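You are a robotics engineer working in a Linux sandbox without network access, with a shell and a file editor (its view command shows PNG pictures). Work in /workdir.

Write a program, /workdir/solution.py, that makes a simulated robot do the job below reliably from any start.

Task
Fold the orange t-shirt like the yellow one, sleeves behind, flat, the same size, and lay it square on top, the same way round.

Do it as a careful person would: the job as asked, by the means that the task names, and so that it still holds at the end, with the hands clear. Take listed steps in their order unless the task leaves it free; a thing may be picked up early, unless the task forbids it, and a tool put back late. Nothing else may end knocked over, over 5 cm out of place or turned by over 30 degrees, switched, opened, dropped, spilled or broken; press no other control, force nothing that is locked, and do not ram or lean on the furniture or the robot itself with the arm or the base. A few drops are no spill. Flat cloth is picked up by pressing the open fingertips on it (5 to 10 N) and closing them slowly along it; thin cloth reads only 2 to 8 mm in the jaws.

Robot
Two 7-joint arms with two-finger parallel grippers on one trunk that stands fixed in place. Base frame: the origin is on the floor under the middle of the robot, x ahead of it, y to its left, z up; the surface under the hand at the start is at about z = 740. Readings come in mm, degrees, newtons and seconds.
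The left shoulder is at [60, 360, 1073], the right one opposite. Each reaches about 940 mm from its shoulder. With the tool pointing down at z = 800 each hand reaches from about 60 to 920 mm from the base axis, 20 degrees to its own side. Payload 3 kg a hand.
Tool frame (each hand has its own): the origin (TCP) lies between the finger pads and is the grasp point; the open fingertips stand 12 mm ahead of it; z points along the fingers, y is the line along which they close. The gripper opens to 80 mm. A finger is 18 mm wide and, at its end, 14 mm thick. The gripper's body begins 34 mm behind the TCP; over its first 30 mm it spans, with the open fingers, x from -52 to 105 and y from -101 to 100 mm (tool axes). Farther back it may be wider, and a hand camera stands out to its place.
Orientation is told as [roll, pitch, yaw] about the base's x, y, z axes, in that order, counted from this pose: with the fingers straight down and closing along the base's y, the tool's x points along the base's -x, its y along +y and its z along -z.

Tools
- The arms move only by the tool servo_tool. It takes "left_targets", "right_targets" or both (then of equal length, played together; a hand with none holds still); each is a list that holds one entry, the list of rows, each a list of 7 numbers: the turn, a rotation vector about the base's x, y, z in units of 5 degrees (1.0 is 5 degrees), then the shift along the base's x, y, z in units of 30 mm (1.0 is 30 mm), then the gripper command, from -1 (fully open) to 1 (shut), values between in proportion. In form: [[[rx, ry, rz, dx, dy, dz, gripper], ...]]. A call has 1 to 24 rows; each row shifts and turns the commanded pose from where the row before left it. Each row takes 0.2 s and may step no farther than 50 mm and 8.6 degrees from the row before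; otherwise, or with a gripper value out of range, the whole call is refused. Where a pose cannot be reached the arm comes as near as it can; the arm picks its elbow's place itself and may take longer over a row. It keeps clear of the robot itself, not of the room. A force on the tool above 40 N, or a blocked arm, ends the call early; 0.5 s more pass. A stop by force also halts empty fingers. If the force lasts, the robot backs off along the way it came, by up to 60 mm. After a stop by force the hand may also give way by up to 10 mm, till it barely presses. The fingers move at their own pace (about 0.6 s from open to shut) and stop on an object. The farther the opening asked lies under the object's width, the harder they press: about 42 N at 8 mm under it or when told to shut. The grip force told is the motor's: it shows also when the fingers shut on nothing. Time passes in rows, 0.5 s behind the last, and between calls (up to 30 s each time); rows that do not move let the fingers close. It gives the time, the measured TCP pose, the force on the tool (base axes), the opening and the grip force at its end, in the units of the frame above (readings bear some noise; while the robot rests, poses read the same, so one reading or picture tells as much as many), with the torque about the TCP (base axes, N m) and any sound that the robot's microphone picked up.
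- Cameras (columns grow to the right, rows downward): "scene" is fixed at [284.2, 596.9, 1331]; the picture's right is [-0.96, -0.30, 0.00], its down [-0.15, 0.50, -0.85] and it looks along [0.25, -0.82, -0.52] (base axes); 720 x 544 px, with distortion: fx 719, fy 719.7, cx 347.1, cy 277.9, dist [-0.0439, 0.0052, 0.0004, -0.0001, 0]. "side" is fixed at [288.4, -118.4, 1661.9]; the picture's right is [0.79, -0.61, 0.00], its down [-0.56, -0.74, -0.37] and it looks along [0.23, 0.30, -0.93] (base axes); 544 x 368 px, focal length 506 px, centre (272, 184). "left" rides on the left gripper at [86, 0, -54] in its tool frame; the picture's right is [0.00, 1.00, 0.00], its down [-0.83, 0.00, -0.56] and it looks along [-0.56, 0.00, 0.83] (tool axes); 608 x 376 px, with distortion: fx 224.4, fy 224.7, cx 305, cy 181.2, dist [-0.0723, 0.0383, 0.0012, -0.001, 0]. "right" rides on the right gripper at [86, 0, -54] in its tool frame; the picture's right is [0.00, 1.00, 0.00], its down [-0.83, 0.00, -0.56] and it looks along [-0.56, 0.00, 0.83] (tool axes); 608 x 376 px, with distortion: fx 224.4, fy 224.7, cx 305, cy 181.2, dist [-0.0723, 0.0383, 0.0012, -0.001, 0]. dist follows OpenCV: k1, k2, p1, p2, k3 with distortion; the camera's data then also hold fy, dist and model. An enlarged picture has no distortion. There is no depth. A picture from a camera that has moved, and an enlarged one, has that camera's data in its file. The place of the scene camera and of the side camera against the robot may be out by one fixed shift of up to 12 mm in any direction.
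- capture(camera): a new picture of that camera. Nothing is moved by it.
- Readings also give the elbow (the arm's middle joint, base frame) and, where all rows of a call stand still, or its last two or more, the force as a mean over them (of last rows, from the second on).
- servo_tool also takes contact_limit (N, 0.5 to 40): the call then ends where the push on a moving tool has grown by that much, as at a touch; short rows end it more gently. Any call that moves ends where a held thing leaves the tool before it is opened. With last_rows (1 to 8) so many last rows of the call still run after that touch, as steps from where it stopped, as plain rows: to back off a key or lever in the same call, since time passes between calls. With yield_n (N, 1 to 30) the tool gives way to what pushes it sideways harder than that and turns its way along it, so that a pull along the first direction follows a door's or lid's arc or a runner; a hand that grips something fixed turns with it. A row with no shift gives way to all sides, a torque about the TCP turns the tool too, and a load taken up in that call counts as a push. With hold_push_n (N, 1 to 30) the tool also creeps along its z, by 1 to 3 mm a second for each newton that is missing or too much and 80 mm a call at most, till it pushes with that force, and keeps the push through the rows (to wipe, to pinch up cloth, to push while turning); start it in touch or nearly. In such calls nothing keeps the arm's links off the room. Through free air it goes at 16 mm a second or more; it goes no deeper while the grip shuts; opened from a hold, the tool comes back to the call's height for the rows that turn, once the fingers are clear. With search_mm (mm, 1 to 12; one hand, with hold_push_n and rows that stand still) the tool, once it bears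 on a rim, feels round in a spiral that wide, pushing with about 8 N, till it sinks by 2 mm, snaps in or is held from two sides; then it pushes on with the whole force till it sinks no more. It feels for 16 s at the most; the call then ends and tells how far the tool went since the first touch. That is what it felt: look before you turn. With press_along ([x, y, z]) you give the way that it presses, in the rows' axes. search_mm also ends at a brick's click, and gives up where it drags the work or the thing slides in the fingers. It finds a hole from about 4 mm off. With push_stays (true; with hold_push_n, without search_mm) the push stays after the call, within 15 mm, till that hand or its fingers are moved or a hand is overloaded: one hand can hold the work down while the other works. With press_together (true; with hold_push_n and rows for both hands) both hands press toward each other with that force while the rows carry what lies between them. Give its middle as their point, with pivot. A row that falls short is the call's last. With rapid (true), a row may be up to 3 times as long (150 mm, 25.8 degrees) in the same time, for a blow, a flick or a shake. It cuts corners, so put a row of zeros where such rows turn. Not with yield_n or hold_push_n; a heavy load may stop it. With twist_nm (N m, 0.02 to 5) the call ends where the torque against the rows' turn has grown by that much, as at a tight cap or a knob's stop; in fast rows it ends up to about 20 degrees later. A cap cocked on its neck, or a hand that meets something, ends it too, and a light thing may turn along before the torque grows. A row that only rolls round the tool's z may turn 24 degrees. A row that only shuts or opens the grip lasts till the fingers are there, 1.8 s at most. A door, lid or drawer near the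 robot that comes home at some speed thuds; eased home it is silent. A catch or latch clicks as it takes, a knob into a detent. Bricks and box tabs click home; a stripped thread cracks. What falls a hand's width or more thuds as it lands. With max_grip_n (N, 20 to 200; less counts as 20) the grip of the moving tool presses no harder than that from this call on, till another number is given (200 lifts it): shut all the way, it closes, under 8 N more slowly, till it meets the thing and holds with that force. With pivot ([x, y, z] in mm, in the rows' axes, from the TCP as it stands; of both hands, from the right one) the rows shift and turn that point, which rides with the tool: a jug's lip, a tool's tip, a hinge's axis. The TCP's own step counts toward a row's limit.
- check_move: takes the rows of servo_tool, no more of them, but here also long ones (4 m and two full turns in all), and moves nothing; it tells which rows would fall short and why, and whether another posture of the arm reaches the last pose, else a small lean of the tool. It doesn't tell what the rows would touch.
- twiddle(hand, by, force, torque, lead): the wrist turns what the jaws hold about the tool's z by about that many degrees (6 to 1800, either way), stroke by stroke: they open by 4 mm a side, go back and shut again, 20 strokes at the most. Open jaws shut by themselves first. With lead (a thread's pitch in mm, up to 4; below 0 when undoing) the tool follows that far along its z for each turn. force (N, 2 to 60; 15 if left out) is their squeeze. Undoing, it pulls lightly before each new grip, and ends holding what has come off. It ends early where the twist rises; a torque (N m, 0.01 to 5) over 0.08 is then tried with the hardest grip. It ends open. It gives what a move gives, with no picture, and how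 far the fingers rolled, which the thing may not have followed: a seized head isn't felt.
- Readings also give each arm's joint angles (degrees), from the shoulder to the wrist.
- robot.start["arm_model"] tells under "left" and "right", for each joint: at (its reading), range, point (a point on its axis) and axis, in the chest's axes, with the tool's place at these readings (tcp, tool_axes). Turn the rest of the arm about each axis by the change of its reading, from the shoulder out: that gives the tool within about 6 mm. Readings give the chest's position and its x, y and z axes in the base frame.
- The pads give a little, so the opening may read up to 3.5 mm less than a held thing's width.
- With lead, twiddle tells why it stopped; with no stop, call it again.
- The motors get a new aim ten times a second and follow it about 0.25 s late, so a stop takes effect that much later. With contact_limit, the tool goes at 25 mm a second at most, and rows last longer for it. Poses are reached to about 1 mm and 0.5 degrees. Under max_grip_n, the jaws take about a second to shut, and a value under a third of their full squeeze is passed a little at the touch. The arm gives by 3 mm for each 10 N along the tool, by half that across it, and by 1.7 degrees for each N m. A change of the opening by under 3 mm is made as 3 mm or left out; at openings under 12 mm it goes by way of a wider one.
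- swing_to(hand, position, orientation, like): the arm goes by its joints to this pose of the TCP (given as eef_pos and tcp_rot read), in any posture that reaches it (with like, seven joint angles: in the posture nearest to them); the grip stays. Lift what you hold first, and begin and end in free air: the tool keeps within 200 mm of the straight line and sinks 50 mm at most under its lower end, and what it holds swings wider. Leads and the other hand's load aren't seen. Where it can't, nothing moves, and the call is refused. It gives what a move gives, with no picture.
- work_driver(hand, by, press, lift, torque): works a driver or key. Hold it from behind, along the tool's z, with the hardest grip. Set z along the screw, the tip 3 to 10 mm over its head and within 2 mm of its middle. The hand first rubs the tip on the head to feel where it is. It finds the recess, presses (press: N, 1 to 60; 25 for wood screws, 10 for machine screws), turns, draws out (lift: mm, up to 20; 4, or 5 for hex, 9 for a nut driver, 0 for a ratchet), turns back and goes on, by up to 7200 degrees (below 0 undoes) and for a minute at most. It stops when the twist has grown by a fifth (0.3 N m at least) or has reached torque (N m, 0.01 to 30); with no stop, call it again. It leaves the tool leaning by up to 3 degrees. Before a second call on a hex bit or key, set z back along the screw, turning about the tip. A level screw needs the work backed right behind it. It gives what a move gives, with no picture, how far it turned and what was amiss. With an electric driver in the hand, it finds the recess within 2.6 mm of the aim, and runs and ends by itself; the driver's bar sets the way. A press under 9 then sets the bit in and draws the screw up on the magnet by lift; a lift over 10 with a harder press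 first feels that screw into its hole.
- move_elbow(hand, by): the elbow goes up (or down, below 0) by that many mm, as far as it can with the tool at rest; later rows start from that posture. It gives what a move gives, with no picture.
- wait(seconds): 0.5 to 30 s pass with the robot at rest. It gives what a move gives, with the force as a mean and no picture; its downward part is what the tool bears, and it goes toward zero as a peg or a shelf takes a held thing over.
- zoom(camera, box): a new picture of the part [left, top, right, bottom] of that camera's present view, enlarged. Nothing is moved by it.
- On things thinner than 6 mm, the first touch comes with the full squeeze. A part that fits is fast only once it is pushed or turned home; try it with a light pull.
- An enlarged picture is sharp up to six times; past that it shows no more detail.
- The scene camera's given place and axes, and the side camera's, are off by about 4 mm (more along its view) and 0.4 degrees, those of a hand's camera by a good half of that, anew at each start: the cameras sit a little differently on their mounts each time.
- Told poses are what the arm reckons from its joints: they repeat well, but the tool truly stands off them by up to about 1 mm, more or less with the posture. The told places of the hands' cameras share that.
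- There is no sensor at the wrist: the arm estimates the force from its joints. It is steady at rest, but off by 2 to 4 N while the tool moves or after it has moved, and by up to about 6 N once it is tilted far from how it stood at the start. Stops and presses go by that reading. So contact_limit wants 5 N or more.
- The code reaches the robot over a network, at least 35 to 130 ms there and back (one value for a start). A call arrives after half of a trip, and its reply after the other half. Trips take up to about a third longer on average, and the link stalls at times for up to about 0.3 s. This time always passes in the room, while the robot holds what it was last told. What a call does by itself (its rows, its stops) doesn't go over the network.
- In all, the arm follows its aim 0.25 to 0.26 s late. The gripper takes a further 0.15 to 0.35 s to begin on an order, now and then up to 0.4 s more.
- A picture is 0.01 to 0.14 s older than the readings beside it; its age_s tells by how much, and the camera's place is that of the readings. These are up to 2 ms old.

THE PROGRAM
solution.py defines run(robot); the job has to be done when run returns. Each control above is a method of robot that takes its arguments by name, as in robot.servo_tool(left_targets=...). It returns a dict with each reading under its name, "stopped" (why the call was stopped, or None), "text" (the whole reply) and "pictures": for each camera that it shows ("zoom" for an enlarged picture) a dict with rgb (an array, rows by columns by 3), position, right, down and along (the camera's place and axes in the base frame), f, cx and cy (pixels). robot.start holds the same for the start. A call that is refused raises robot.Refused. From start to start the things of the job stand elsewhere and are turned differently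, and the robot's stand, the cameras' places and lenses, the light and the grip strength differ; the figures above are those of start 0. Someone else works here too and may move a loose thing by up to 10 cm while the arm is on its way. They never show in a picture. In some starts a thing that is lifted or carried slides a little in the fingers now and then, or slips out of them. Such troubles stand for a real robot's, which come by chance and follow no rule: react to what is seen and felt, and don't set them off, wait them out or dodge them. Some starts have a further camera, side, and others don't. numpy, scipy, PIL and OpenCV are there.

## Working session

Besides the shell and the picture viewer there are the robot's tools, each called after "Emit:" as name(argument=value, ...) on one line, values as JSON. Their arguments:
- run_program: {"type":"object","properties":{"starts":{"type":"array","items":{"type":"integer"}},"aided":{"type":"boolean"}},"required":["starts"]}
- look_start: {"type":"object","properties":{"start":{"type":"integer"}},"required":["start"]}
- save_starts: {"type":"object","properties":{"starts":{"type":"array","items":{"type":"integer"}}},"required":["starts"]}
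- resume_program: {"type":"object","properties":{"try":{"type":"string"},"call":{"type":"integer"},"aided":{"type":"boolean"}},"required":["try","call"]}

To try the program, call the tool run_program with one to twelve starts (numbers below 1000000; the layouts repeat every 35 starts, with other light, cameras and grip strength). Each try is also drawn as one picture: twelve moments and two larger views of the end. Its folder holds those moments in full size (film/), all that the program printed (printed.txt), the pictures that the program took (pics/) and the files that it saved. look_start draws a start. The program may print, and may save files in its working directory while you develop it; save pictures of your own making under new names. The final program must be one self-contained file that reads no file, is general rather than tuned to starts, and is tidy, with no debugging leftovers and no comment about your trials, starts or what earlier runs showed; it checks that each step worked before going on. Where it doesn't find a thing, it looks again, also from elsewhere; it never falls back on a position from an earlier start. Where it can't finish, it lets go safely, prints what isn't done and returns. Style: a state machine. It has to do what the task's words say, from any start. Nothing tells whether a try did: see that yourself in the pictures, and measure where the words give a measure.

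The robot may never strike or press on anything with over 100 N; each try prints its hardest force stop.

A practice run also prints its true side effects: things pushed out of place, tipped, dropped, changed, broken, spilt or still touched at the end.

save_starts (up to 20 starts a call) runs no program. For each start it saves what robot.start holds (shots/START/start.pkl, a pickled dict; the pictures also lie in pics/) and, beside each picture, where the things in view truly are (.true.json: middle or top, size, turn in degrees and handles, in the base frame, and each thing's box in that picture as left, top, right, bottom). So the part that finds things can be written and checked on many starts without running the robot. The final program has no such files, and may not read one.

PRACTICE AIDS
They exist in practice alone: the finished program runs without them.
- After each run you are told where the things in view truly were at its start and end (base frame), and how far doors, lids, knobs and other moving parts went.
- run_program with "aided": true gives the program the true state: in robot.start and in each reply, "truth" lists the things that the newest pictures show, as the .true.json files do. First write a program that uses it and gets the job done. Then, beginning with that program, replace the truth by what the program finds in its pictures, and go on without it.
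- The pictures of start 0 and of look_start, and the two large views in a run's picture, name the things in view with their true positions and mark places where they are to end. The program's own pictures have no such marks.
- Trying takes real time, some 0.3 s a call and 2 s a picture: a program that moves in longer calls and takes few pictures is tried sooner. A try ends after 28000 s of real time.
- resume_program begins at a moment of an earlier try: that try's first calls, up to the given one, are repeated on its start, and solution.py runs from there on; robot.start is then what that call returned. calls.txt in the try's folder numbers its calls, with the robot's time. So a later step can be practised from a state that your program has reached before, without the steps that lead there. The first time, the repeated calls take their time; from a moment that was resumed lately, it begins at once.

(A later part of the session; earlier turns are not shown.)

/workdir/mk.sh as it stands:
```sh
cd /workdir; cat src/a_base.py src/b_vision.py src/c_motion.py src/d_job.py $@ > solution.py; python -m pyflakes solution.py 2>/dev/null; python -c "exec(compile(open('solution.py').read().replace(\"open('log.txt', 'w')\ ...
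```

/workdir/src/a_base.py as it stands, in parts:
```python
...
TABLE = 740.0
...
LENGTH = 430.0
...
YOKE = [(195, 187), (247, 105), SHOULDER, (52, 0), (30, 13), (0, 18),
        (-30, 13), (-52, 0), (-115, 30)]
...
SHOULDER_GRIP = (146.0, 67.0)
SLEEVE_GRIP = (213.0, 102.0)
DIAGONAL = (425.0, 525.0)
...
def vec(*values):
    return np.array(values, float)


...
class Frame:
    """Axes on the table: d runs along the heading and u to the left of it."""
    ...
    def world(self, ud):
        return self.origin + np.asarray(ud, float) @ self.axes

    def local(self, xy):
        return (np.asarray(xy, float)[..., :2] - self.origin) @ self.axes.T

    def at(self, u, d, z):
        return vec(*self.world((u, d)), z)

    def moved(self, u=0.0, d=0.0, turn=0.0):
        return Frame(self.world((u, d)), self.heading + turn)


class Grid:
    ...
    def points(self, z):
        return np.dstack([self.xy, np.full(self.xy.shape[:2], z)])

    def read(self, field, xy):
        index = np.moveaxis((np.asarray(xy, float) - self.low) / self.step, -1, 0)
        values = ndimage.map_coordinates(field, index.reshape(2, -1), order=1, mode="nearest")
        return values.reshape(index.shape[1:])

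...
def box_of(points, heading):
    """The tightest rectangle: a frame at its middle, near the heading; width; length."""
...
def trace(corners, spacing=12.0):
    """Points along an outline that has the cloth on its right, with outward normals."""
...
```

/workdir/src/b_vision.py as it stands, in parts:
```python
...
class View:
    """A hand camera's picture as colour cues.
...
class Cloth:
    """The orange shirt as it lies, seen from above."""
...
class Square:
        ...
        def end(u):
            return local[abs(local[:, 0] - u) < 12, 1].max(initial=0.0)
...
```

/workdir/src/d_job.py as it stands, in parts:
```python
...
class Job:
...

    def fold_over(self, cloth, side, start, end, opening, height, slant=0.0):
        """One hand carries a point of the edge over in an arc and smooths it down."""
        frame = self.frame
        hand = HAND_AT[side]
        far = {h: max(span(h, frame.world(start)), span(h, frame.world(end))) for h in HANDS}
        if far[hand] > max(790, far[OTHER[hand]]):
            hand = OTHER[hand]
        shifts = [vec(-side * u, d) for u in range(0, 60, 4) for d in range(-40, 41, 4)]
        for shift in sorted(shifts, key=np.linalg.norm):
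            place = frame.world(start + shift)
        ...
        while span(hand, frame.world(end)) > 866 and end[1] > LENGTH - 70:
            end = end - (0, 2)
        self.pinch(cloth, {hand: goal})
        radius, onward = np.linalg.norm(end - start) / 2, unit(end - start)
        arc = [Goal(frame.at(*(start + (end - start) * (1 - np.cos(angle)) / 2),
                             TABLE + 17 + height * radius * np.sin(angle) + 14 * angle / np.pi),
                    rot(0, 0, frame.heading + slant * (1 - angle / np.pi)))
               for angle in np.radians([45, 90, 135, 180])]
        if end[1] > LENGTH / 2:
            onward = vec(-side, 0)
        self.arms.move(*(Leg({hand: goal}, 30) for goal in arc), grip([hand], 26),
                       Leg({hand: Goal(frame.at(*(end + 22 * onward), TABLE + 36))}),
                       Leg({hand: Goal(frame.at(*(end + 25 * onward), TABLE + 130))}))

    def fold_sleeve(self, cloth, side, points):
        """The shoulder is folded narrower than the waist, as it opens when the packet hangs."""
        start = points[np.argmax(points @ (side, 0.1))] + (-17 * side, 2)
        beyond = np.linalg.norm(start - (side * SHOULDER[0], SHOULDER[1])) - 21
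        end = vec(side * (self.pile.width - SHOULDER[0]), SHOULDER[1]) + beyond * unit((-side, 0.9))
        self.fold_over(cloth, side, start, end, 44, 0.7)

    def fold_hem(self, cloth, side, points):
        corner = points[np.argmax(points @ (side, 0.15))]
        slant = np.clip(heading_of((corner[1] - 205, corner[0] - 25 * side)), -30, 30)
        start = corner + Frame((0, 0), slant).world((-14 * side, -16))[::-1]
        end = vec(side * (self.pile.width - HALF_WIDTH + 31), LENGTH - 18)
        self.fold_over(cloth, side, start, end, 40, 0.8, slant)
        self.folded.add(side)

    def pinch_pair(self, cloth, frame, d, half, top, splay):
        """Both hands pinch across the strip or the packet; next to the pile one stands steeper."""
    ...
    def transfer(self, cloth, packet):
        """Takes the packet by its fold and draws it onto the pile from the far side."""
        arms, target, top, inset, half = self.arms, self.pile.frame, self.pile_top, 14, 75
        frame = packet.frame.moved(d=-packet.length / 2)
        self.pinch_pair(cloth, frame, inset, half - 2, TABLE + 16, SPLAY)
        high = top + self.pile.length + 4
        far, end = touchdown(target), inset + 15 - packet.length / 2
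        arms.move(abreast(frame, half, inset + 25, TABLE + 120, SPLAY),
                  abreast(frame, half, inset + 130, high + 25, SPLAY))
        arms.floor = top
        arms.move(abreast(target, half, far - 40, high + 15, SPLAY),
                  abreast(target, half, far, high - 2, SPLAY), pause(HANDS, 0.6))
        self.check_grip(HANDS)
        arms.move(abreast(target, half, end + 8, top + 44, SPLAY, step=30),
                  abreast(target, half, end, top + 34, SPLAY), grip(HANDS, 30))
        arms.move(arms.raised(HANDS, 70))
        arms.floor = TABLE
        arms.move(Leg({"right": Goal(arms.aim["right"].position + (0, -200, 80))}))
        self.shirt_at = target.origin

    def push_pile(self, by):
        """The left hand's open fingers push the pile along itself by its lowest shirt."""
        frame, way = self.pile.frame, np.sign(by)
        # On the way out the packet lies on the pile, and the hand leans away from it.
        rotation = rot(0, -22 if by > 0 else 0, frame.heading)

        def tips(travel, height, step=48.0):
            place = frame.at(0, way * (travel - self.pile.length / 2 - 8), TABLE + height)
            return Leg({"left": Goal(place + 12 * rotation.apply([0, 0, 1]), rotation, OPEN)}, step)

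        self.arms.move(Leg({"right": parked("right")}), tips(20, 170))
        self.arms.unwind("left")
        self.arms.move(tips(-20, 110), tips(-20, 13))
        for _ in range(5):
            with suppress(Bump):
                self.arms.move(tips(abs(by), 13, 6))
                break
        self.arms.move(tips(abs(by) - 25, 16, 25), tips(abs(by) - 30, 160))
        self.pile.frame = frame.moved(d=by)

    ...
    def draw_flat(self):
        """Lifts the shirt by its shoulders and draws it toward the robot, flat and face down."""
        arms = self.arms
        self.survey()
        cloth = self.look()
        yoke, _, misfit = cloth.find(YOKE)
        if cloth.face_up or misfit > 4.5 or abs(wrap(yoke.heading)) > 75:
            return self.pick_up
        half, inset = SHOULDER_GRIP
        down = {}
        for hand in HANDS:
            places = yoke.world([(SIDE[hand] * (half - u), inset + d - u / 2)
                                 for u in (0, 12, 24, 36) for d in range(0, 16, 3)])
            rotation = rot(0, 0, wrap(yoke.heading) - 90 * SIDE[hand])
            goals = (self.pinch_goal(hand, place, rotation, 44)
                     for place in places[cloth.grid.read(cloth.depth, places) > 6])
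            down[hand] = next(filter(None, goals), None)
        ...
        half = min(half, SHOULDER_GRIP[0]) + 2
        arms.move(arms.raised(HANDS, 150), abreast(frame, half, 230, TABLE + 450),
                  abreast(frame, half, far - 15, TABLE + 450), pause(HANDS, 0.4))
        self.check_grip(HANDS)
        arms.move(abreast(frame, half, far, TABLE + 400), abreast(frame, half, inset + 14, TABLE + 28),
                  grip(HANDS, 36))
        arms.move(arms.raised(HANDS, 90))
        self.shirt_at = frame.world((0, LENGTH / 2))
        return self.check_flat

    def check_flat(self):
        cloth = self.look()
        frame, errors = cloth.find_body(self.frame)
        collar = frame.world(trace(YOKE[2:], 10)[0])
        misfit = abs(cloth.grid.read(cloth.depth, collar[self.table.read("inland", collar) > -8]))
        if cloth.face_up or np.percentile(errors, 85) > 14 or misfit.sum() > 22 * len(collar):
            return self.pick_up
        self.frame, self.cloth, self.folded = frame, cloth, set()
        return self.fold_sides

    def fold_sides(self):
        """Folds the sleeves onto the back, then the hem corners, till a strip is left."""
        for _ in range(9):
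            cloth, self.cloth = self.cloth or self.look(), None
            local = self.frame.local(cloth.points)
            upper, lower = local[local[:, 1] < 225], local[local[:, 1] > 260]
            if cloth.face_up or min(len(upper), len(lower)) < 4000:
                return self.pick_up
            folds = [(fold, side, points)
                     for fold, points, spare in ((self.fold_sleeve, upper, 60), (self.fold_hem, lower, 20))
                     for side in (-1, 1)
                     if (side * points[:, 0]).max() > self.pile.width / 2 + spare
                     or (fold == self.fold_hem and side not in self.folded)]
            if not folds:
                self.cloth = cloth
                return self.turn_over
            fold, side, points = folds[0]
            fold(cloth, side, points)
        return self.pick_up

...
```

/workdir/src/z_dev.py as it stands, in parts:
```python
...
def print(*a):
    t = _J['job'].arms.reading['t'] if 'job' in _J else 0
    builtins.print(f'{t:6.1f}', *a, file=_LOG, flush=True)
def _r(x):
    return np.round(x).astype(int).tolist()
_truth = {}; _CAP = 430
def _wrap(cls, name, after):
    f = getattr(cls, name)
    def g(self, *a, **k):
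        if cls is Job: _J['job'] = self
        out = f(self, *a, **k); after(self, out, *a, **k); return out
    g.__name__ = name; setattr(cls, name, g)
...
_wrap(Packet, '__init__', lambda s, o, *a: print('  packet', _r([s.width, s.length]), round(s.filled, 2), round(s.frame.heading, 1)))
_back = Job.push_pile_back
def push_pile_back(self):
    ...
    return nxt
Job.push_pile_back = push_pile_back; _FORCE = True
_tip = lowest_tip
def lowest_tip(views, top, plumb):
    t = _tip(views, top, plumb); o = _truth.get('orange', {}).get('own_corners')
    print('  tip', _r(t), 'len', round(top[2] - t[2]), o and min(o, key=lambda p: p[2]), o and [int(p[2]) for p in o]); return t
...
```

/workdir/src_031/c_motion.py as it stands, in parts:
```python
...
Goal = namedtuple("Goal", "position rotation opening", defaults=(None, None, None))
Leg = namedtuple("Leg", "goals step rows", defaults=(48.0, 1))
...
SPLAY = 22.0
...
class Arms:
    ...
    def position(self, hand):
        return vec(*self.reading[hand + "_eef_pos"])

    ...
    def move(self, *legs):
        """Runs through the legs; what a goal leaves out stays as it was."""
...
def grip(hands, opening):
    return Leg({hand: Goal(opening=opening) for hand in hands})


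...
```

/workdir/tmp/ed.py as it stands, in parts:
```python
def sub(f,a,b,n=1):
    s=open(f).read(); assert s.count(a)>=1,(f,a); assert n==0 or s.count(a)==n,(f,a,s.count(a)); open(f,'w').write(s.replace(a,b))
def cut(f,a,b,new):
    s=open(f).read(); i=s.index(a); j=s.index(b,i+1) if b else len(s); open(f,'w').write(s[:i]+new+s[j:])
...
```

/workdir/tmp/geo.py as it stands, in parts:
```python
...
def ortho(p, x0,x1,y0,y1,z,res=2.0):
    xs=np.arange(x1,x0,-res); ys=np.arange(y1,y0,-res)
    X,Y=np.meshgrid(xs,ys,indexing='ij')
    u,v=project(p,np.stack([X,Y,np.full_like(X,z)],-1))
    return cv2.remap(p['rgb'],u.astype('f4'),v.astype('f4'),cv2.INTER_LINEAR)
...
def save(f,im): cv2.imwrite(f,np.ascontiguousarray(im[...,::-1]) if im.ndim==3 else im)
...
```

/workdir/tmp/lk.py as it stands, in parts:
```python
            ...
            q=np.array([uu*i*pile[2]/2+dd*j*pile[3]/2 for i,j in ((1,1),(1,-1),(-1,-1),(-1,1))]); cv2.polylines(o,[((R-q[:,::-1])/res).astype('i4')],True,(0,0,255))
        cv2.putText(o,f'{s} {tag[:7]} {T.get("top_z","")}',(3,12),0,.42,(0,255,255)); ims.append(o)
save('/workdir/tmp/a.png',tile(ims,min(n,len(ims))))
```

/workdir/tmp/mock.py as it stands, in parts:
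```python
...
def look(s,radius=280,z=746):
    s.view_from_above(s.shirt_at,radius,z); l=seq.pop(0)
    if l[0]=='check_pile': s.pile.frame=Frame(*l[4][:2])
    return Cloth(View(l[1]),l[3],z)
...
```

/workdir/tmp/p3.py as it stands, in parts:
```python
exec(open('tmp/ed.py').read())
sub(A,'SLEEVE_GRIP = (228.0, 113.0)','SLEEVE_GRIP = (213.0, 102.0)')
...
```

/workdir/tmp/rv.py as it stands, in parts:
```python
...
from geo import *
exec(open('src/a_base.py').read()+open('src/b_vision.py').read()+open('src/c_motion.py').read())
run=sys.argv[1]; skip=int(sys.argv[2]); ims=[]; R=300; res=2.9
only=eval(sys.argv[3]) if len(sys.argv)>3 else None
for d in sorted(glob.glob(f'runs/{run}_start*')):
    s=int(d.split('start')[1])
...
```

View /workdir/tmp/a.png

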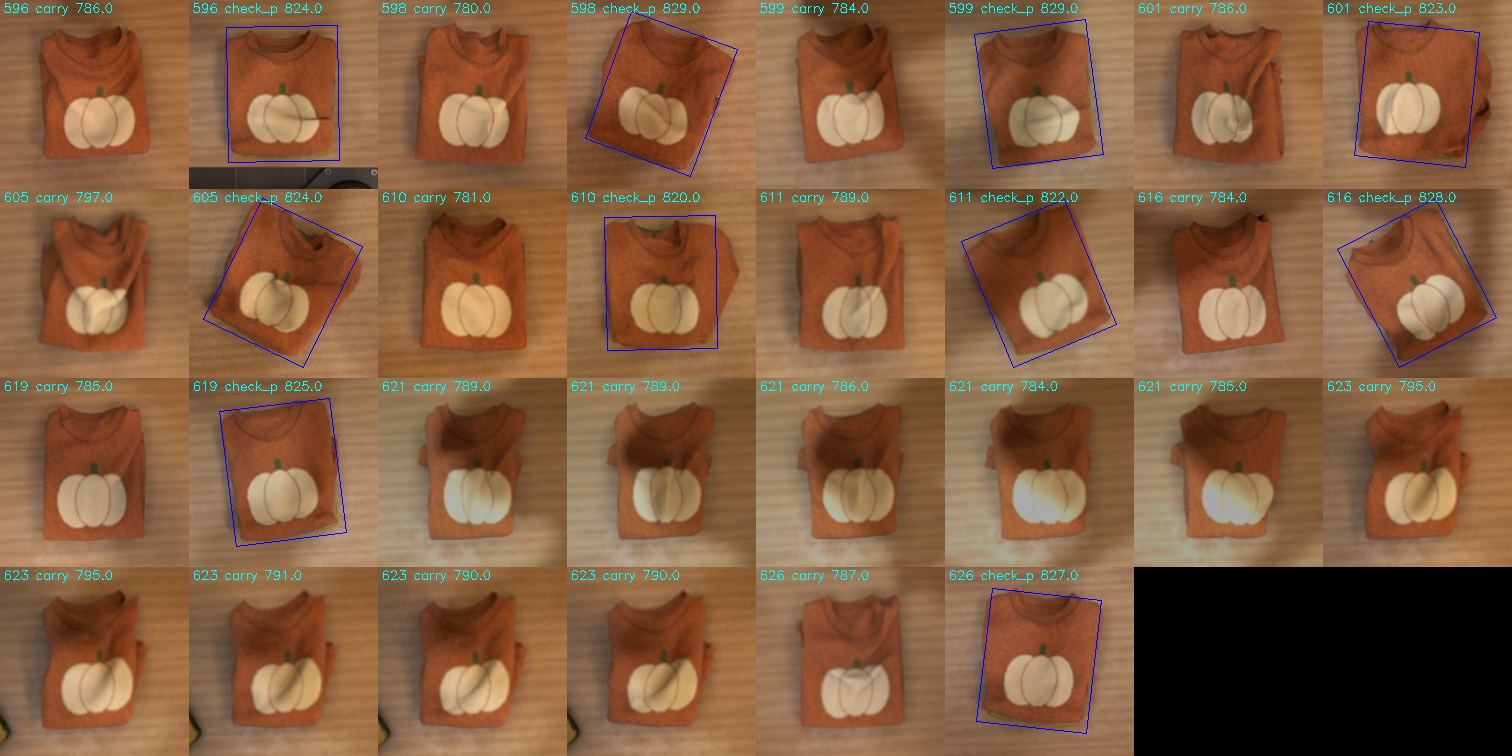

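```bash
cd /workdir && cat > tmp/seq.py <<'E'
import sys,re; sys.path.insert(0,'/workdir/tmp')
from geo import *
# seq.py "run:start,..." : flat, after sleeve 1, after sleeve 2, strip, packet, pile
ims=[]; 
for item in sys.argv[1].split(','):
    run,s=item.split(':'); L=pickle.load(open(f'runs/{run}_start{s}/looks.pkl','rb')); tags=[l[0] for l in L]
    j=tags.index('carry'); i=max(k for k in range(j) if tags[k]=='check_flat')
    ks=[i,i+1,i+2,j-1,j,tags.index('check_pile') if 'check_pile' in tags else j]
    c0=np.array(L[i][2]['neck'][:2],float)+(110,0)
    for n,k in enumerate(ks):
        tag,p,T,c,pile=L[k]; z=795 if tag=='check_pile' else 750
        c=pile[0] if z>790 else (c0 if n<4 else c); Rx=145; Ry=270 if n==0 else 145
        o=ortho(p,c[0]-Rx,c[0]+Rx,c[1]-Ry,c[1]+Ry,z,1.35); o=np.uint8(np.clip(o*(170/max(60,np.percentile(o[...,0],60))),0,255)).copy()
        for q in T.get('own_corners',[])[2:]: cv2.circle(o,(int((c[1]+Ry-q[1])/1.35),int((c[0]+Rx-q[0])/1.35)),3,(255,255,255),-1)
        cv2.putText(o,f'{s} {tag[:7]}',(3,12),0,.42,(0,255,255)); ims.append(o)
rows=[np.hstack(ims[k:k+6]) for k in range(0,len(ims),6)]
save('tmp/a.png',np.vstack(rows))
E
python tmp/seq.py 032:605,032:610,032:601,032:596,032:619,032:626
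```

```text
(no output)
```

View /workdir/tmp/a.png

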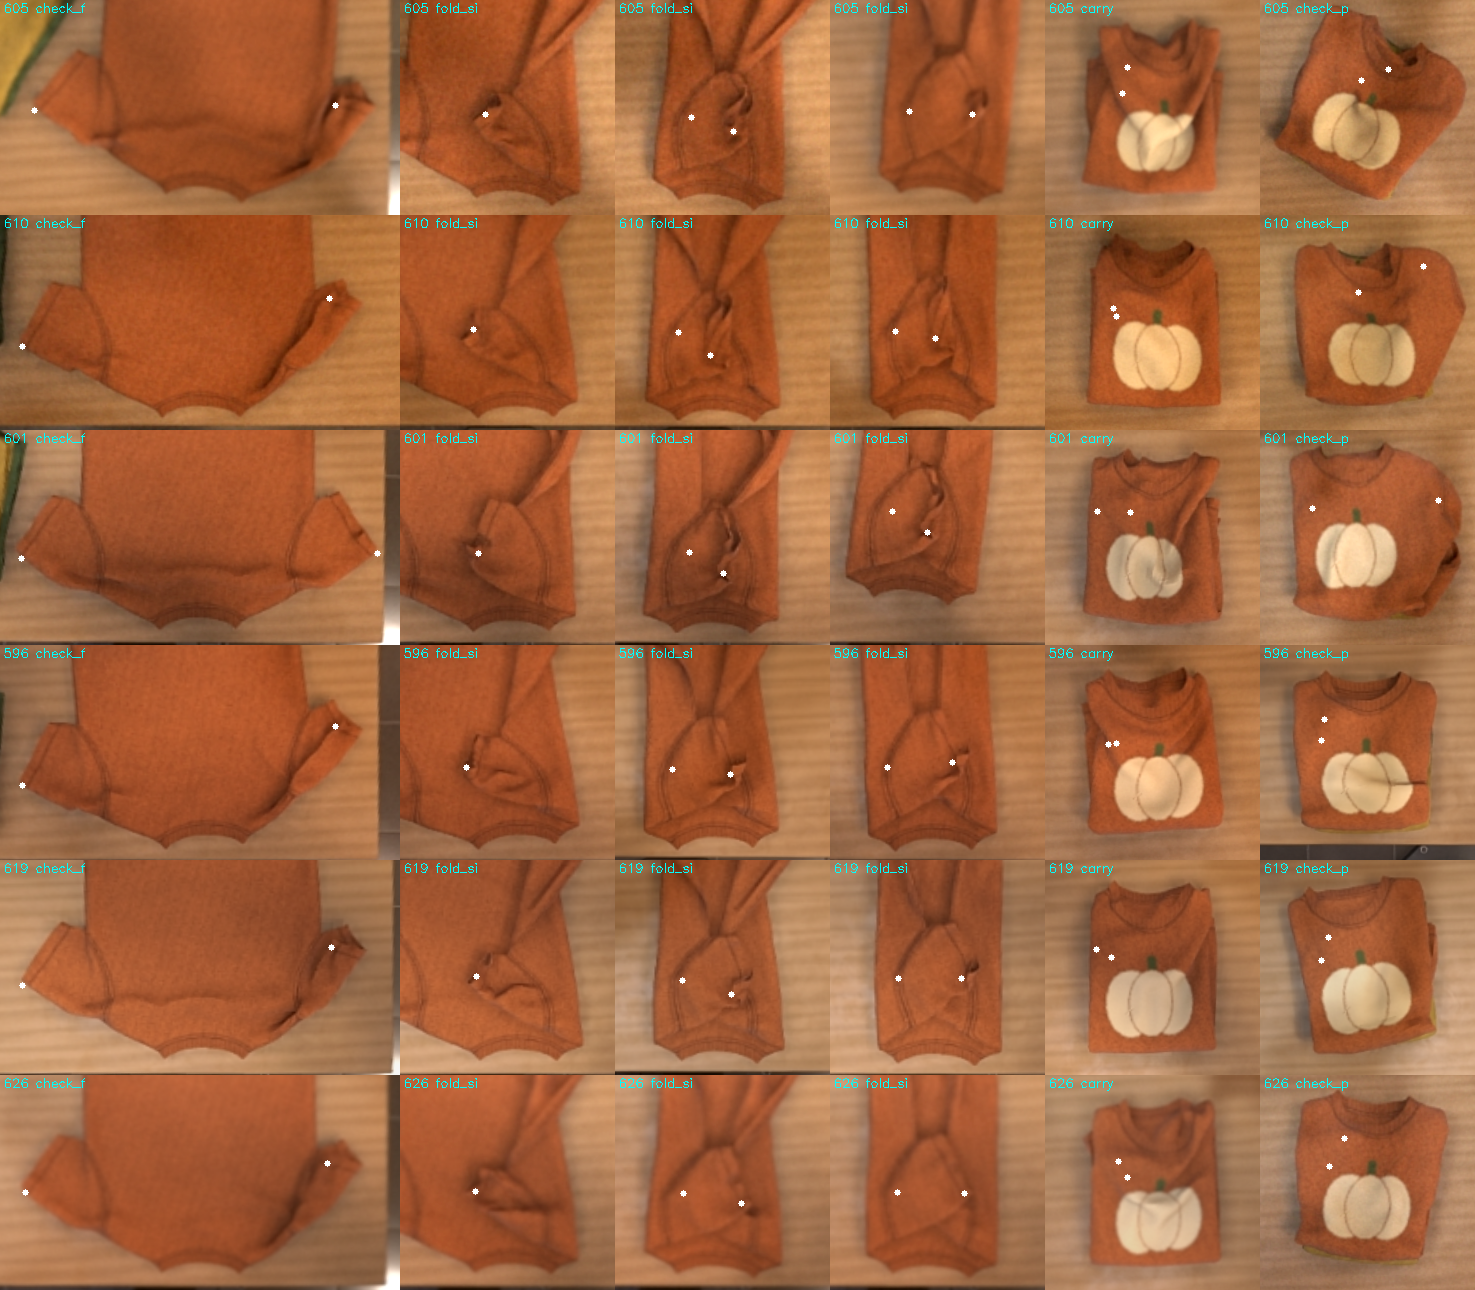

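```bash
cd /workdir && cat > tmp/fl.py <<'E'
import sys,re; sys.path.insert(0,'/workdir/tmp')
from geo import *
exec(open('src/a_base.py').read()+open('src/b_vision.py').read()+open('src/c_motion.py').read())
for run in sys.argv[1:]:
  for d in sorted(glob.glob(f'runs/{run}_start*')):
    try: L=pickle.load(open(d+'/looks.pkl','rb'))
    except Exception: continue
    tags=[l[0] for l in L]
    if 'check_pile' not in tags: continue
    k=tags.index('check_pile'); j=max(i for i in range(k) if tags[i]=='carry'); s=max(i for i in range(j) if tags[i] in('fold_sides','turn_over'))
    out=d[5:8]+':'+d.split('start')[1]
    for n,i in enumerate((s,j,k)):
        tag,p,T,c,pile=L[i]; z=(748,754,794)[n]
        C=Cloth(View(p),np.array(c,float),z)
        h=pile[1] if n==2 else box_of(C.points,0)[0].heading
        F=Frame(T['neck'],h); q=F.local(C.points); sg=1 if n==0 else -1; q[:,1]*=sg
        b=q[(q[:,1]>10)&(q[:,1]<100)]; w=q[(q[:,1]>150)&(q[:,1]<190)]
        e=F.local(np.array(T['own_corners']))[2:]*(1,sg)
        out+=' | sh %3.0f %3.0f wa %3.0f %3.0f ends '%(b[:,0].max(),-b[:,0].min(),w[:,0].max(),-w[:,0].min())+' '.join('%3.0f,%3.0f'%tuple(x) for x in e)
    print(out,'h%.0f'%pile[1])
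E
python tmp/fl.py 025 029 031 032
```

```text
025:492 | sh  85  97 wa  80  98 ends  31, 98 -46, 98 | sh  87  94 wa  86  94 ends  21, 86  52, 88 | sh 115 111 wa  87  97 ends  16, 63  79, 57 h-10
025:503 | sh  96  89 wa  93  86 ends  51, 72 -12, 94 | sh  95  90 wa  88  89 ends  44, 66  98, 93 | sh 105 111 wa  86  95 ends  10, 34  61, 64 h14
025:504 | sh  83  93 wa  82  92 ends  52, 91 -48,120 | sh 104  88 wa  96  84 ends  54, 83 -33, 89 | sh 103 102 wa  98  88 ends  36, 53 -23, 75 h12
025:513 | sh  93  90 wa  88  86 ends  49, 80 -40, 96 | sh  93  86 wa  98  87 ends  54, 77 -18, 72 | sh 111  97 wa  96  83 ends  36, 42   6, 35 h-36
025:517 | sh  76 103 wa  77 101 ends  22, 88 -43,104 | sh  69 113 wa  69 112 ends  15, 82   9, 93 | sh  96 106 wa  94  93 ends  28, 71  29, 91 h32
029:527 | sh  77  93 wa  76  94 ends  47,111 -32,105 | sh  70 122 wa  71 117 ends  25,100  -3, 88 | sh  96 118 wa  83 101 ends  11, 44   7, 83 h-10
029:530 | sh  67  97 wa  63 103 ends  46,108  18, 97 | sh  68 106 wa  68 105 ends  49, 90  50, 82 | sh  84 105 wa  73 100 ends  61, 62  45, 69 h1
029:533 | sh  73  85 wa  75  81 ends  55,104 -42,107 | sh  86  80 wa  86  82 ends  56, 88  44, 63 | sh  98 106 wa  84  88 ends  30, 39  45, 64 h0
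029:534 | sh  87  87 wa  89  87 ends  41,103  23,129 | sh  82 100 wa  86 100 ends  31,100  32,130 | sh 101 124 wa  79 102 ends  -5, 38  39,103 h27
029:538 | sh  85  78 wa  90  81 ends  63,106 -38,123 | sh  83 108 wa  83 102 ends  50,100  40, 87 | sh 101 103 wa  92  87 ends  41, 49  46, 92 h14
029:539 | sh  90  76 wa  94  77 ends  62, 95 -42,103 | sh  91  82 wa  92  83 ends  58, 89  62,138 | sh 107  93 wa 100  79 ends  43, 45  72,125 h11
029:552 | sh  90  86 wa  88  82 ends  53,105 -31,117 | sh  84  88 wa  90  88 ends  38, 88  60,136 | sh  98  92 wa 102  72 ends  50, 66  65,118 h34
029:553 | sh  80  92 wa  74  86 ends  34, 91 -17, 95 | sh  79  89 wa  77  89 ends  28, 98 -15,148 | sh  96  99 wa  86  73 ends  35, 66 -12,110 h33
031:560 | sh  98  75 wa  95  75 ends  59,110 -35,107 | sh 104  68 wa 103  68 ends  60,103   7, 73 | sh 114 105 wa  92  86 ends  11, 31  -2, 75 h11
031:562 | sh  85  84 wa  80  83 ends  52,100 -25,105 | sh 113  99 wa  87  76 ends  52, 80  35, 85 | sh  98 103 wa  71  84 ends  46, 47  23, 89 h-10
031:565 | sh  89  82 wa  87  81 ends  55, 95 -41, 96 | sh  60 111 wa  60 106 ends  20, 88  48, 74 | sh  86 120 wa  71  96 ends   1, 39  58, 90 h1
031:568 | sh  68 104 wa  71 102 ends  26,103 -45,102 | sh  69 106 wa  71 106 ends  16, 88  63, 99 | sh  75 123 wa  71 111 ends   1, 55  49,109 h0
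031:569 | sh  94  85 wa  92  84 ends  47, 98 -40,114 | sh  83  91 wa  86  93 ends  38, 88  39, 66 | sh  91  95 wa  86  91 ends  34, 71  43, 88 h27
031:573 | sh  77 103 wa  76 108 ends  38, 89   4, 96 | sh  77 105 wa  87 105 ends  29, 61  55, 70 | sh  96 106 wa  87  96 ends  23, 42  64, 88 h14
031:574 | sh  86  95 wa  84  88 ends  44,100 -44,104 | sh  83  92 wa  86  91 ends  34, 93 -15, 62 | sh  96 109 wa  81  95 ends  29, 60 -12, 58 h11
031:580 | sh  97  76 wa  94  70 ends  63, 89 -38, 89 | sh  89  89 wa  89  78 ends  63, 84  38, 91 | sh 100 101 wa  93  73 ends  44, 46  39, 86 h-15
031:583 | sh  73  95 wa  75  96 ends  46, 93 -45,107 | sh  67 120 wa  67 119 ends  31, 98 -22, 81 | sh  97 107 wa  87  92 ends  40, 60  11, 77 h-35
031:587 | sh  81  90 wa  76  92 ends  51, 93 -49, 92 | sh  85  83 wa  85  83 ends  57, 78  29, 82 | sh  89  98 wa  78  87 ends  47, 54  19, 91 h33
032:596 | sh  84  92 wa  79  90 ends  51, 97 -36,100 | sh  83  90 wa  83  98 ends  42, 88  52, 89 | sh  96  97 wa  88  84 ends  54, 52  58, 81 h1
032:598 | sh  90  98 wa  89  95 ends  44, 88  16, 74 | sh 101  85 wa  98  85 ends  43, 79  58, 58 | sh  95 116 wa  79 106 ends   9, 44  34, 78 h-20
032:599 | sh  83  88 wa  79  87 ends  50, 89 -49,116 | sh  82  82 wa  81  86 ends  50, 74  51, 95 | sh  92  94 wa  81  85 ends  47, 50  43,104 h7
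032:601 | sh  97  82 wa  95  82 ends  42,104  -8, 81 | sh  89  86 wa  90  94 ends  33, 72  77, 72 | sh  78 157 wa  58 160 ends -125, 61  43, 90 h-6
032:605 | sh  82  92 wa  83  91 ends  45,103 -41,108 | sh  92  89 wa  92  87 ends  43, 71  37, 36 | sh  96 125 wa  82  88 ends -14, 21  12, 50 h-26
032:610 | sh  84  88 wa  85  86 ends  48,102  -6, 92 | sh  77  94 wa  76 101 ends  41, 95  45, 85 | sh  80 150 wa  68 110 ends -96,  7  -7, 40 h1
032:611 | sh  91  89 wa  90  88 ends  49, 99 -29,100 | sh  96  84 wa  96  80 ends  47, 87  79, 65 | sh 100 104 wa  77  94 ends  32, 57  81, 76 h22
032:616 | sh  89  86 wa  87  85 ends  46,100 -42,106 | sh  88  81 wa  89  81 ends  44, 83  56, 56 | sh  80 109 wa  64 100 ends  23, 49  16, 77 h27
032:619 | sh  78  91 wa  77  89 ends  48,101 -38,102 | sh  75  93 wa  75  93 ends  46, 89  66, 78 | sh  83 111 wa  73  95 ends  33, 66  47, 95 h7
032:626 | sh  87  92 wa  82  90 ends  43,101 -47, 99 | sh  97  77 wa  96  77 ends  43, 96  54, 75 | sh  97 103 wa  82  91 ends  33, 53  50, 94 h-7
```

```bash
cd /workdir && python tmp/seq.py 032:621,032:623 && cp tmp/a.png tmp/b.png && python tmp/lk.py 032 draw_flat,check_flat 8 2.9 300 "2,6" "[596,599,601,610,611,616,619,626]" && python - <<'E'
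import cv2,numpy as np
a,b=cv2.imread('/workdir/tmp/a.png'),cv2.imread('/workdir/tmp/b.png')
W=max(a.shape[1],b.shape[1]); pad=lambda x:np.pad(x,((0,0),(0,W-x.shape[1]),(0,0)))
cv2.imwrite('/workdir/tmp/a.png',np.vstack([pad(b),pad(a)]))
E
for s in 596 599 601 610 611 616; do grep -h " body " runs/032_start$s/log.txt | cut -c1-90 | sed "s/^/$s/"; done; grep -h '!!' runs/032_start{598,599,601,619}/log.txt | cut -c1-125,170-330 | head -8
```

```text
596  90.5   body [386, -58] 4.0 [ 2.7 10.7 13.3] collar 4.9 plan [390, -60] 5.0
596 350.7   body [376, -61] 5.1 [ 2.4 11.9 13.3] collar 22.9 plan [390, -60] 5.0
596 428.6   body [384, -47] 4.0 [ 2.1 10.9 14.8] collar 27.0 plan [390, -60] 5.0
599  87.1   body [384, -64] 5.8 [ 2.5 10.9 15.5] collar 8.4 plan [390, -60] 5.0
599 355.4   body [386, -66] 6.1 [2.9 5.  6.2] collar 32.4 plan [390, -60] 5.0
601 145.9   body [127, -163] -9.7 [21.9 58.2 76.2] collar 121.5 plan [240, -140] 0.0
601 223.8   body [226, -69] -11.0 [ 1.9 12.7 29.1] collar 26.7 plan [240, -140] 0.0
601 312.6   body [237, -138] -0.3 [2.6 4.7 6.1] collar 7.0 plan [240, -140] 0.0
610  91.0   body [379, 0] 0.4 [ 3.3  5.7 10.2] collar 4.6 plan [380, 0] 0.0
610 339.3   body [377, 4] -1.7 [2.9 4.4 5.8] collar 25.4 plan [380, 0] 0.0
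610 410.8   body [370, 5] -1.8 [2.7 5.  9. ] collar 29.3 plan [380, 0] 0.0
611  92.4   body [245, -171] 0.2 [ 1.2  6.4 10.6] collar 4.9 plan [240, -180] 0.0
611 362.9   body [101, -378] 30.4 [18.3 43.5 91.8] collar 216.6 plan [240, -180] 5.0
616 104.8   body [237, -33] 7.1 [2.2 3.6 6.9] collar 4.7 plan [240, -30] 5.0
616 375.1   body [230, -57] 12.1 [ 2.1  6.2 11. ] collar 34.5 plan [240, -30] 5.0
 283.7 !! 154 ['stopped in row 4 (right hand): the force on the tool passed its limit at 40 N (the readings are from after th([520, 284, 1152], [3, -20, 2, 129, 14, 66, -84]) ([548, -130, 1219], [27, -6, -2, 104, 0, 79, -64])
 158.4 !! 92 ['stopped in row 3 (left hand): the arm was blocked (arm near the other arm); the commanded pose is now the meas 78, -6, -122]) ([426, -128, 782], [13, 20, 19, 145, 73, 17, -137])
  57.5 !! 34 ['stopped in row 4 (right hand): the force on the tool passed its limit at 40 N (the readings are from after the[559, -7, 970], [12, 16, 17, 122, 82, 46, -127]) ([514, -53, 1348], [-13, -4, 44, 84, 4, 91, -58])
 122.1 !! 69 ['stopped in row 1 (left hand): the force on the tool passed its limit at 40 N (the readings are from after the [352, 176, 756], [15, 20, 6, 159, -48, 3, 68]) ([600, -481, 950], [-63, 16, 51, 124, -17, 47, 0])
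 292.8 !! 165 ['stopped in row 4 (right hand): the held thing left the tool; the commanded pose is now the measured one'] ([6]) ([372, -80, 851], [39, 5, 3, 153, -1, 23, -26])
 385.2 !! 217 ['stopped in row 1 (right hand): the force on the tool passed its limit at 40 N (the readings are from after th([601, 476, 946], [-28, 11, 16, 125, -5, 45, -9]) ([354, -267, 755], [13, 17, 9, 167, 21, -5, 2])
 386.2 !! 218 ['stopped in row 1 (right hand): the force on the tool passed its limit at 40 N (the readings are from after th([601, 476, 946], [-28, 11, 16, 125, -5, 45, -9]) ([356, -267, 754], [12, 18, 10, 167, 21, -6, 2])
 400.6 !! 226 ['stopped in row 5 (left hand): the force on the tool passed its limit at 40 N (the readings are from after the([362, 167, 756], [12, 21, 10, 156, -48, 5, 67]) ([600, -480, 950], [23, 12, -36, 125, 10, 46, -19])
```

View /workdir/tmp/a.png

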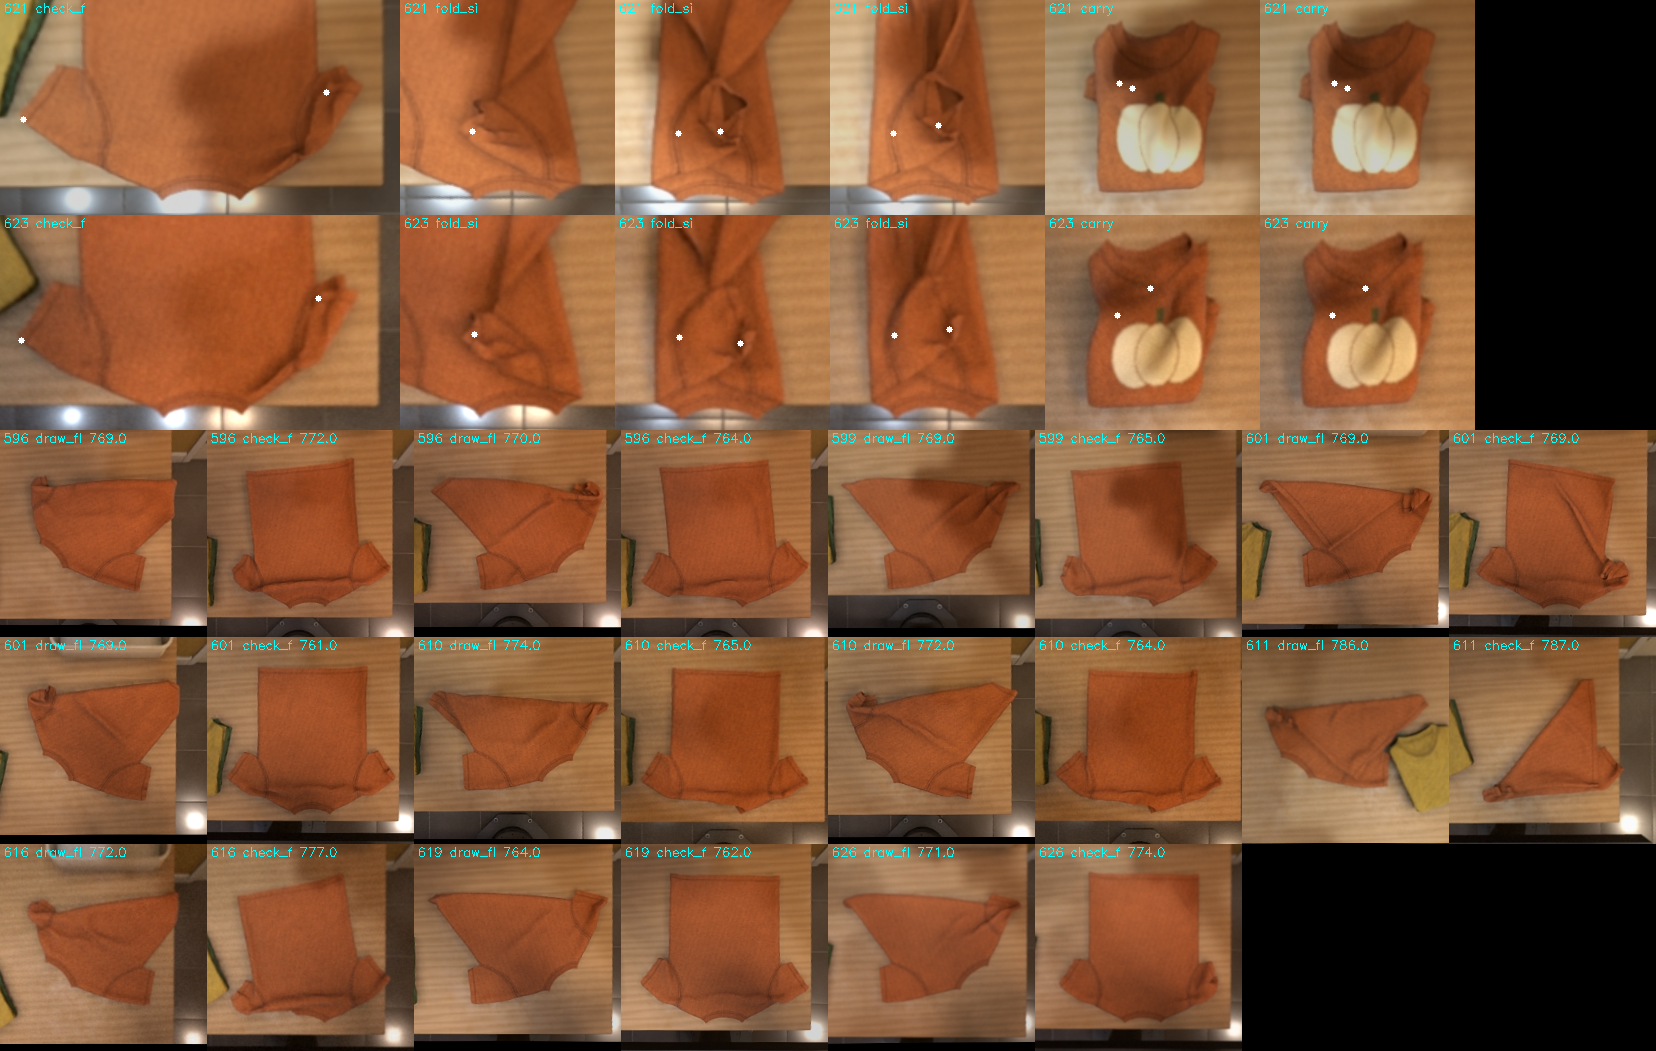

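```bash
cd /workdir && cat > tmp/wa.py <<'E'
import sys,re; sys.path.insert(0,'/workdir/tmp')
from geo import *
exec(open('src/a_base.py').read()+open('src/b_vision.py').read()+open('src/c_motion.py').read())
for run in sys.argv[1:]:
  for d in sorted(glob.glob(f'runs/{run}_start*')):
    L=pickle.load(open(d+'/looks.pkl','rb')); tags=[l[0] for l in L]
    i=tags.index('check_flat')
    if tags[i+1]!='fold_sides': continue
    log=open(d+'/log.txt').read()
    m=re.search(r'body (\[.*?\]) (\S+)',log); F=Frame(eval(m.group(1)),float(m.group(2)))
    ps=re.findall(r'pinch call \d+ [lr](\[.*?\])',log[m.end():])[:2]
    T=L[i][2]; out=d[5:8]+':'+d[-3:]+' x%d neck %3.0f,%3.0f'%(F.origin[0],*F.local(T['neck']))+' grips '+' '.join('%4.0f,%3.0f'%tuple(F.local(eval(p))) for p in ps)
    for k in (0,1,2,4):
        tag,p,T,c,pile=L[i+k]; C=Cloth(View(p),np.array(c,float),746); q=F.local(C.points)
        out+=' |'+' '.join('%3.0f/%3.0f'%(b.max(),-b.min()) for dd in ((230,) if k==0 else (50,215)) for b in [q[abs(q[:,1]-dd)<6,0]])
    print(out)
E
python tmp/wa.py 031 032
```

```text
031:560 x306 neck -13, 19 grips -199,165  209,104 |150/161 |125/ 93 145/ 61 |102/ 73  90/ 55 | 88/ 81  89/ 82
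031:562 x356 neck -10, 21 grips -202,166  200,130 |150/159 |127/ 97 144/ 66 | 93/ 84  71/ 59 | 83/ 86  75/ 85
031:565 x235 neck   2, 20 grips -198,163  214,106 |154/158 |127/ 99 151/ 69 | 92/ 80  80/ 62 | 85/ 83  81/ 85
031:568 x253 neck   7, 12 grips -198,153  219,115 |157/158 |165/103 154/ 80 | 90/ 90  83/ 73 | 78/ 92  81/ 93
031:569 x236 neck  -6, 14 grips -198,154  218,113 |154/159 |142/ 95 150/ 73 | 99/ 79  92/ 72 | 90/ 82  94/ 84
031:573 x255 neck  -3, 20 grips -203,153  194,123 |152/158 |132/102 149/ 81 | 96/ 89  89/ 75 | 70/107  83/ 99
031:574 x379 neck  -0, 14 grips -206,150  212,111 |154/159 |157/104 146/ 77 | 98/ 87  82/ 75 | 90/ 88  82/ 87
031:580 x456 neck -16, 19 grips -203,156  204,126 |150/159 |147/ 93 147/ 75 | 97/ 80  82/ 74 | 92/ 81  87/ 74
031:583 x399 neck  -4, 15 grips -202,159  211,113 |151/161 |155/ 99 147/ 72 | 95/ 79  83/ 58 | 82/ 81  83/ 88
031:586 x472 neck  -9, 29 grips -205,150  193,151 |149/159 |129/ 93 149/ 77 | 92/ 78  86/ 64 | 91/ 77  65/ 67
031:587 x337 neck  -5, 17 grips -204,157  218,122 |154/158 |160/ 98 152/ 74 | 98/ 80  84/ 68 | 88/ 82  82/ 84
031:588 x483 neck  -2, 17 grips -201,155  191,135 |155/160 |158/102 149/ 79 | 84/ 90  73/ 81 | 83/ 89  64/ 76
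032:596 x386 neck  -1, 19 grips -206,149  219,115 |155/153 |155/ 98 152/ 77 |101/ 78  88/ 65 | 92/ 82  87/ 83
032:598 x387 neck  -1, 14 grips -211,143  196,100 |154/159 |145/106 152/ 82 | 97/ 92  87/ 76 | 93/ 92  89/ 94
032:599 x384 neck  -2, 18 grips -196,154  218,124 |158/153 |135/ 95 154/ 64 |103/ 78  84/ 57 | 87/ 81  84/ 80
032:605 x255 neck   2, 15 grips -200,149  214,106 |155/161 |164/ 92 153/ 68 | 98/ 78  94/ 58 | 84/ 85  89/ 87
032:610 x379 neck  -4, 19 grips -203,157  201,114 |154/156 |139/ 97 150/ 72 | 97/ 79  86/ 63 | 86/ 84  89/ 84
032:611 x245 neck  -8, 13 grips -206,150  205,108 |152/160 |147/103 144/ 76 | 95/ 89  80/ 74 | 90/ 88  87/ 91
032:616 x237 neck  -3, 17 grips -201,150  208,104 |158/158 |141/ 98 150/ 70 |101/ 81  84/ 62 | 91/ 84  86/ 85
032:619 x240 neck   0, 17 grips -203,154  214,112 |156/160 |142/ 98 150/ 74 | 93/ 79  83/ 59 | 81/ 85  81/ 87
032:621 x496 neck   2, 18 grips -198,158  206,116 |155/158 |140/ 96 151/ 65 | 95/ 79  82/ 62 | 92/ 80  81/ 61
032:623 x504 neck  -1, 15 grips -199,160  212,117 |155/157 |154/100 149/ 67 | 88/ 82  79/ 57 | 89/ 80  89/ 55
032:626 x240 neck  -5, 13 grips -200,152  219,116 |155/157 |151/100 150/ 74 |101/ 84  84/ 74 | 93/ 86  90/ 84
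```

```bash
cd /workdir && cp -r src src_032 && cat > tmp/p4.py <<'E'
exec(open('tmp/ed.py').read())
sub(A,'SLEEVE_GRIP = (213.0, 102.0)','SLEEVE_GRIP = (230.0, 111.0)')
sub(D,'def fold_over(self, cloth, side, start, end, opening, height, slant=0.0):','def fold_over(self, cloth, side, start, end, opening, height, slant=0.0, back=None):')
cut(D,'''        if end[1] > LENGTH / 2:
            onward''','''    def fold_hem''','''        if end[1] > LENGTH / 2:
            onward = vec(-side, 0)
        stroke = 22
        if back is not None:
            arc += [Goal(frame.at(*(end + back) / 2, TABLE + 50)), Goal(frame.at(*back, TABLE + 36))]
            end, onward, stroke = back, vec(side, 0), 10
        self.arms.move(*(Leg({hand: goal}, 30) for goal in arc), grip([hand], 26),
                       Leg({hand: Goal(frame.at(*(end + stroke * onward), TABLE + 36))}),
                       Leg({hand: Goal(frame.at(*(end + (stroke + 3) * onward), TABLE + 130))}))

    def fold_sleeve(self, cloth, side, points):
        """The lower sleeve is doubled back, or its weight would drag it out when the packet hangs."""
        start = points[np.argmax(points @ (side, 0.1))] + (-17 * side, 2)
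        end = vec(side * (self.pile.width + 14) - start[0], start[1] - 13)
        if side < 0 and DOUBLE:
            self.fold_over(cloth, side, start, end - (side * 26, -3), 44, 0.7, back=vec(side * 36, end[1] + 12))
        else:
            self.fold_over(cloth, side, start, end, 44, 0.7)

''')
cut(D,'''        arms, target, top, inset, half = self.arms''','''        high = top + self''','''        arms, target, top, inset = self.arms, self.pile.frame, self.pile_top, 14
        frame = packet.frame.moved(d=-packet.length / 2)
        local = frame.local(cloth.points)
        fold = local[local[:, 1] < 45, 0]
        frame = frame.moved(u=(fold.min() + fold.max()) / 2)
        half = np.clip(np.ptp(fold) / 2 - 8, 66, 75)
        splay = SPLAY + 0.45 * (75 - half)
        self.pinch_pair(cloth, frame, inset, half - 2, TABLE + 16, splay)
''')
s=open(D).read(); i=s.index('        high = top + self'); j=s.index('    def push_pile(')
open(D,'w').write(s[:i]+s[i:j].replace('SPLAY','splay')+s[j:])
s=open(D).read()
i=s.index('        half, inset = SHOULDER_GRIP'); j=s.index('        return self.check_flat\n')
body=s[i:j]
s=s[:i]+'        self.draw(cloth, yoke)\n'+s[j:]
s=s.replace('''        """Lifts the shirt by its shoulders and draws it toward the robot, flat and face down."""
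        arms = self.arms
''','')
s=s.replace('''    def fold_over(''','''    def draw(self, cloth, yoke):
        """Lifts the shirt by its shoulders and draws it toward the robot, flat and face down."""
        arms = self.arms
'''+body+'''
    def fold_over(''')
open(D,'w').write(s)
cut(D,'''        collar = frame.world(trace(YOKE[2:], 10)[0])''','''        self.frame, self.cloth, self.folded''','''        if cloth.face_up or np.percentile(errors, 85) > 14:
            return self.pick_up
        collar = frame.world(trace(YOKE[2:], 10)[0])
        misfit = abs(cloth.grid.read(cloth.depth, collar[self.table.read("inland", collar) > -8]))
        if misfit.sum() > 17 * len(collar):
            self.draw(cloth, frame)
            return self.check_flat
''')
sub(Z,'_CAP = 430','''_CAP = 250; _S = int(re.sub(r'\\D', '', os.getcwd().split('start')[-1]) or 0); DOUBLE = _S not in _PLAIN'''.replace('_PLAIN','(630, 635, 639, 643, 651)'))
sub(Z,'_FORCE = True','_FORCE = False')
sub(Z,"_back = Job","""_wrap(Job, 'check_grip', lambda s, o, hs: len(hs) == 2 and print('  held', traceback.extract_stack()[-3].name, *[(_r(s.arms.position(h)), s.arms.reading[h+'_ft_force']) for h in hs], _truth.get('orange', {}).get('own_corners')))
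_back = Job""")
E
python tmp/p4.py && sed -n '/def draw_flat/,/def fold_sides/p' src/d_job.py && sh mk.sh src/z_dev.py && sed -i 's/^r=Fake/DOUBLE=True; r=Fake/' tmp/mock.py && timeout 500 python tmp/mock.py 2>&1 | head -16 | cut -c1-160 | tr '\n' ';'
```

```text
    def draw_flat(self):
        self.survey()
        cloth = self.look()
        yoke, _, misfit = cloth.find(YOKE)
        if cloth.face_up or misfit > 4.5 or abs(wrap(yoke.heading)) > 75:
            return self.pick_up
        self.draw(cloth, yoke)
        return self.check_flat

    def check_flat(self):
        cloth = self.look()
        frame, errors = cloth.find_body(self.frame)
        if cloth.face_up or np.percentile(errors, 85) > 14:
            return self.pick_up
        collar = frame.world(trace(YOKE[2:], 10)[0])
        misfit = abs(cloth.grid.read(cloth.depth, collar[self.table.read("inland", collar) > -8]))
        if misfit.sum() > 17 * len(collar):
            self.draw(cloth, frame)
            return self.check_flat
        self.frame, self.cloth, self.folded = frame, cloth, set()
        return self.fold_sides

    def fold_sides(self):
state: begin;state: pick_up;state: take_corner;state: lay_out;state: draw_flat;state: check_flat;state: fold_sides;state: turn_over;state: carry;state: draw_pile_near;state: carry;state: check_pile;edges beyond the pile's: [  2. -20.  12.   9.];state: push_pile_back;state: push_pile_back;state: push_pile_back;
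```

```bash
cd /workdir && sed -i 's/_CAP = 250/_CAP = 262/' src/z_dev.py && sh mk.sh src/z_dev.py
```

```text
(no output)
```

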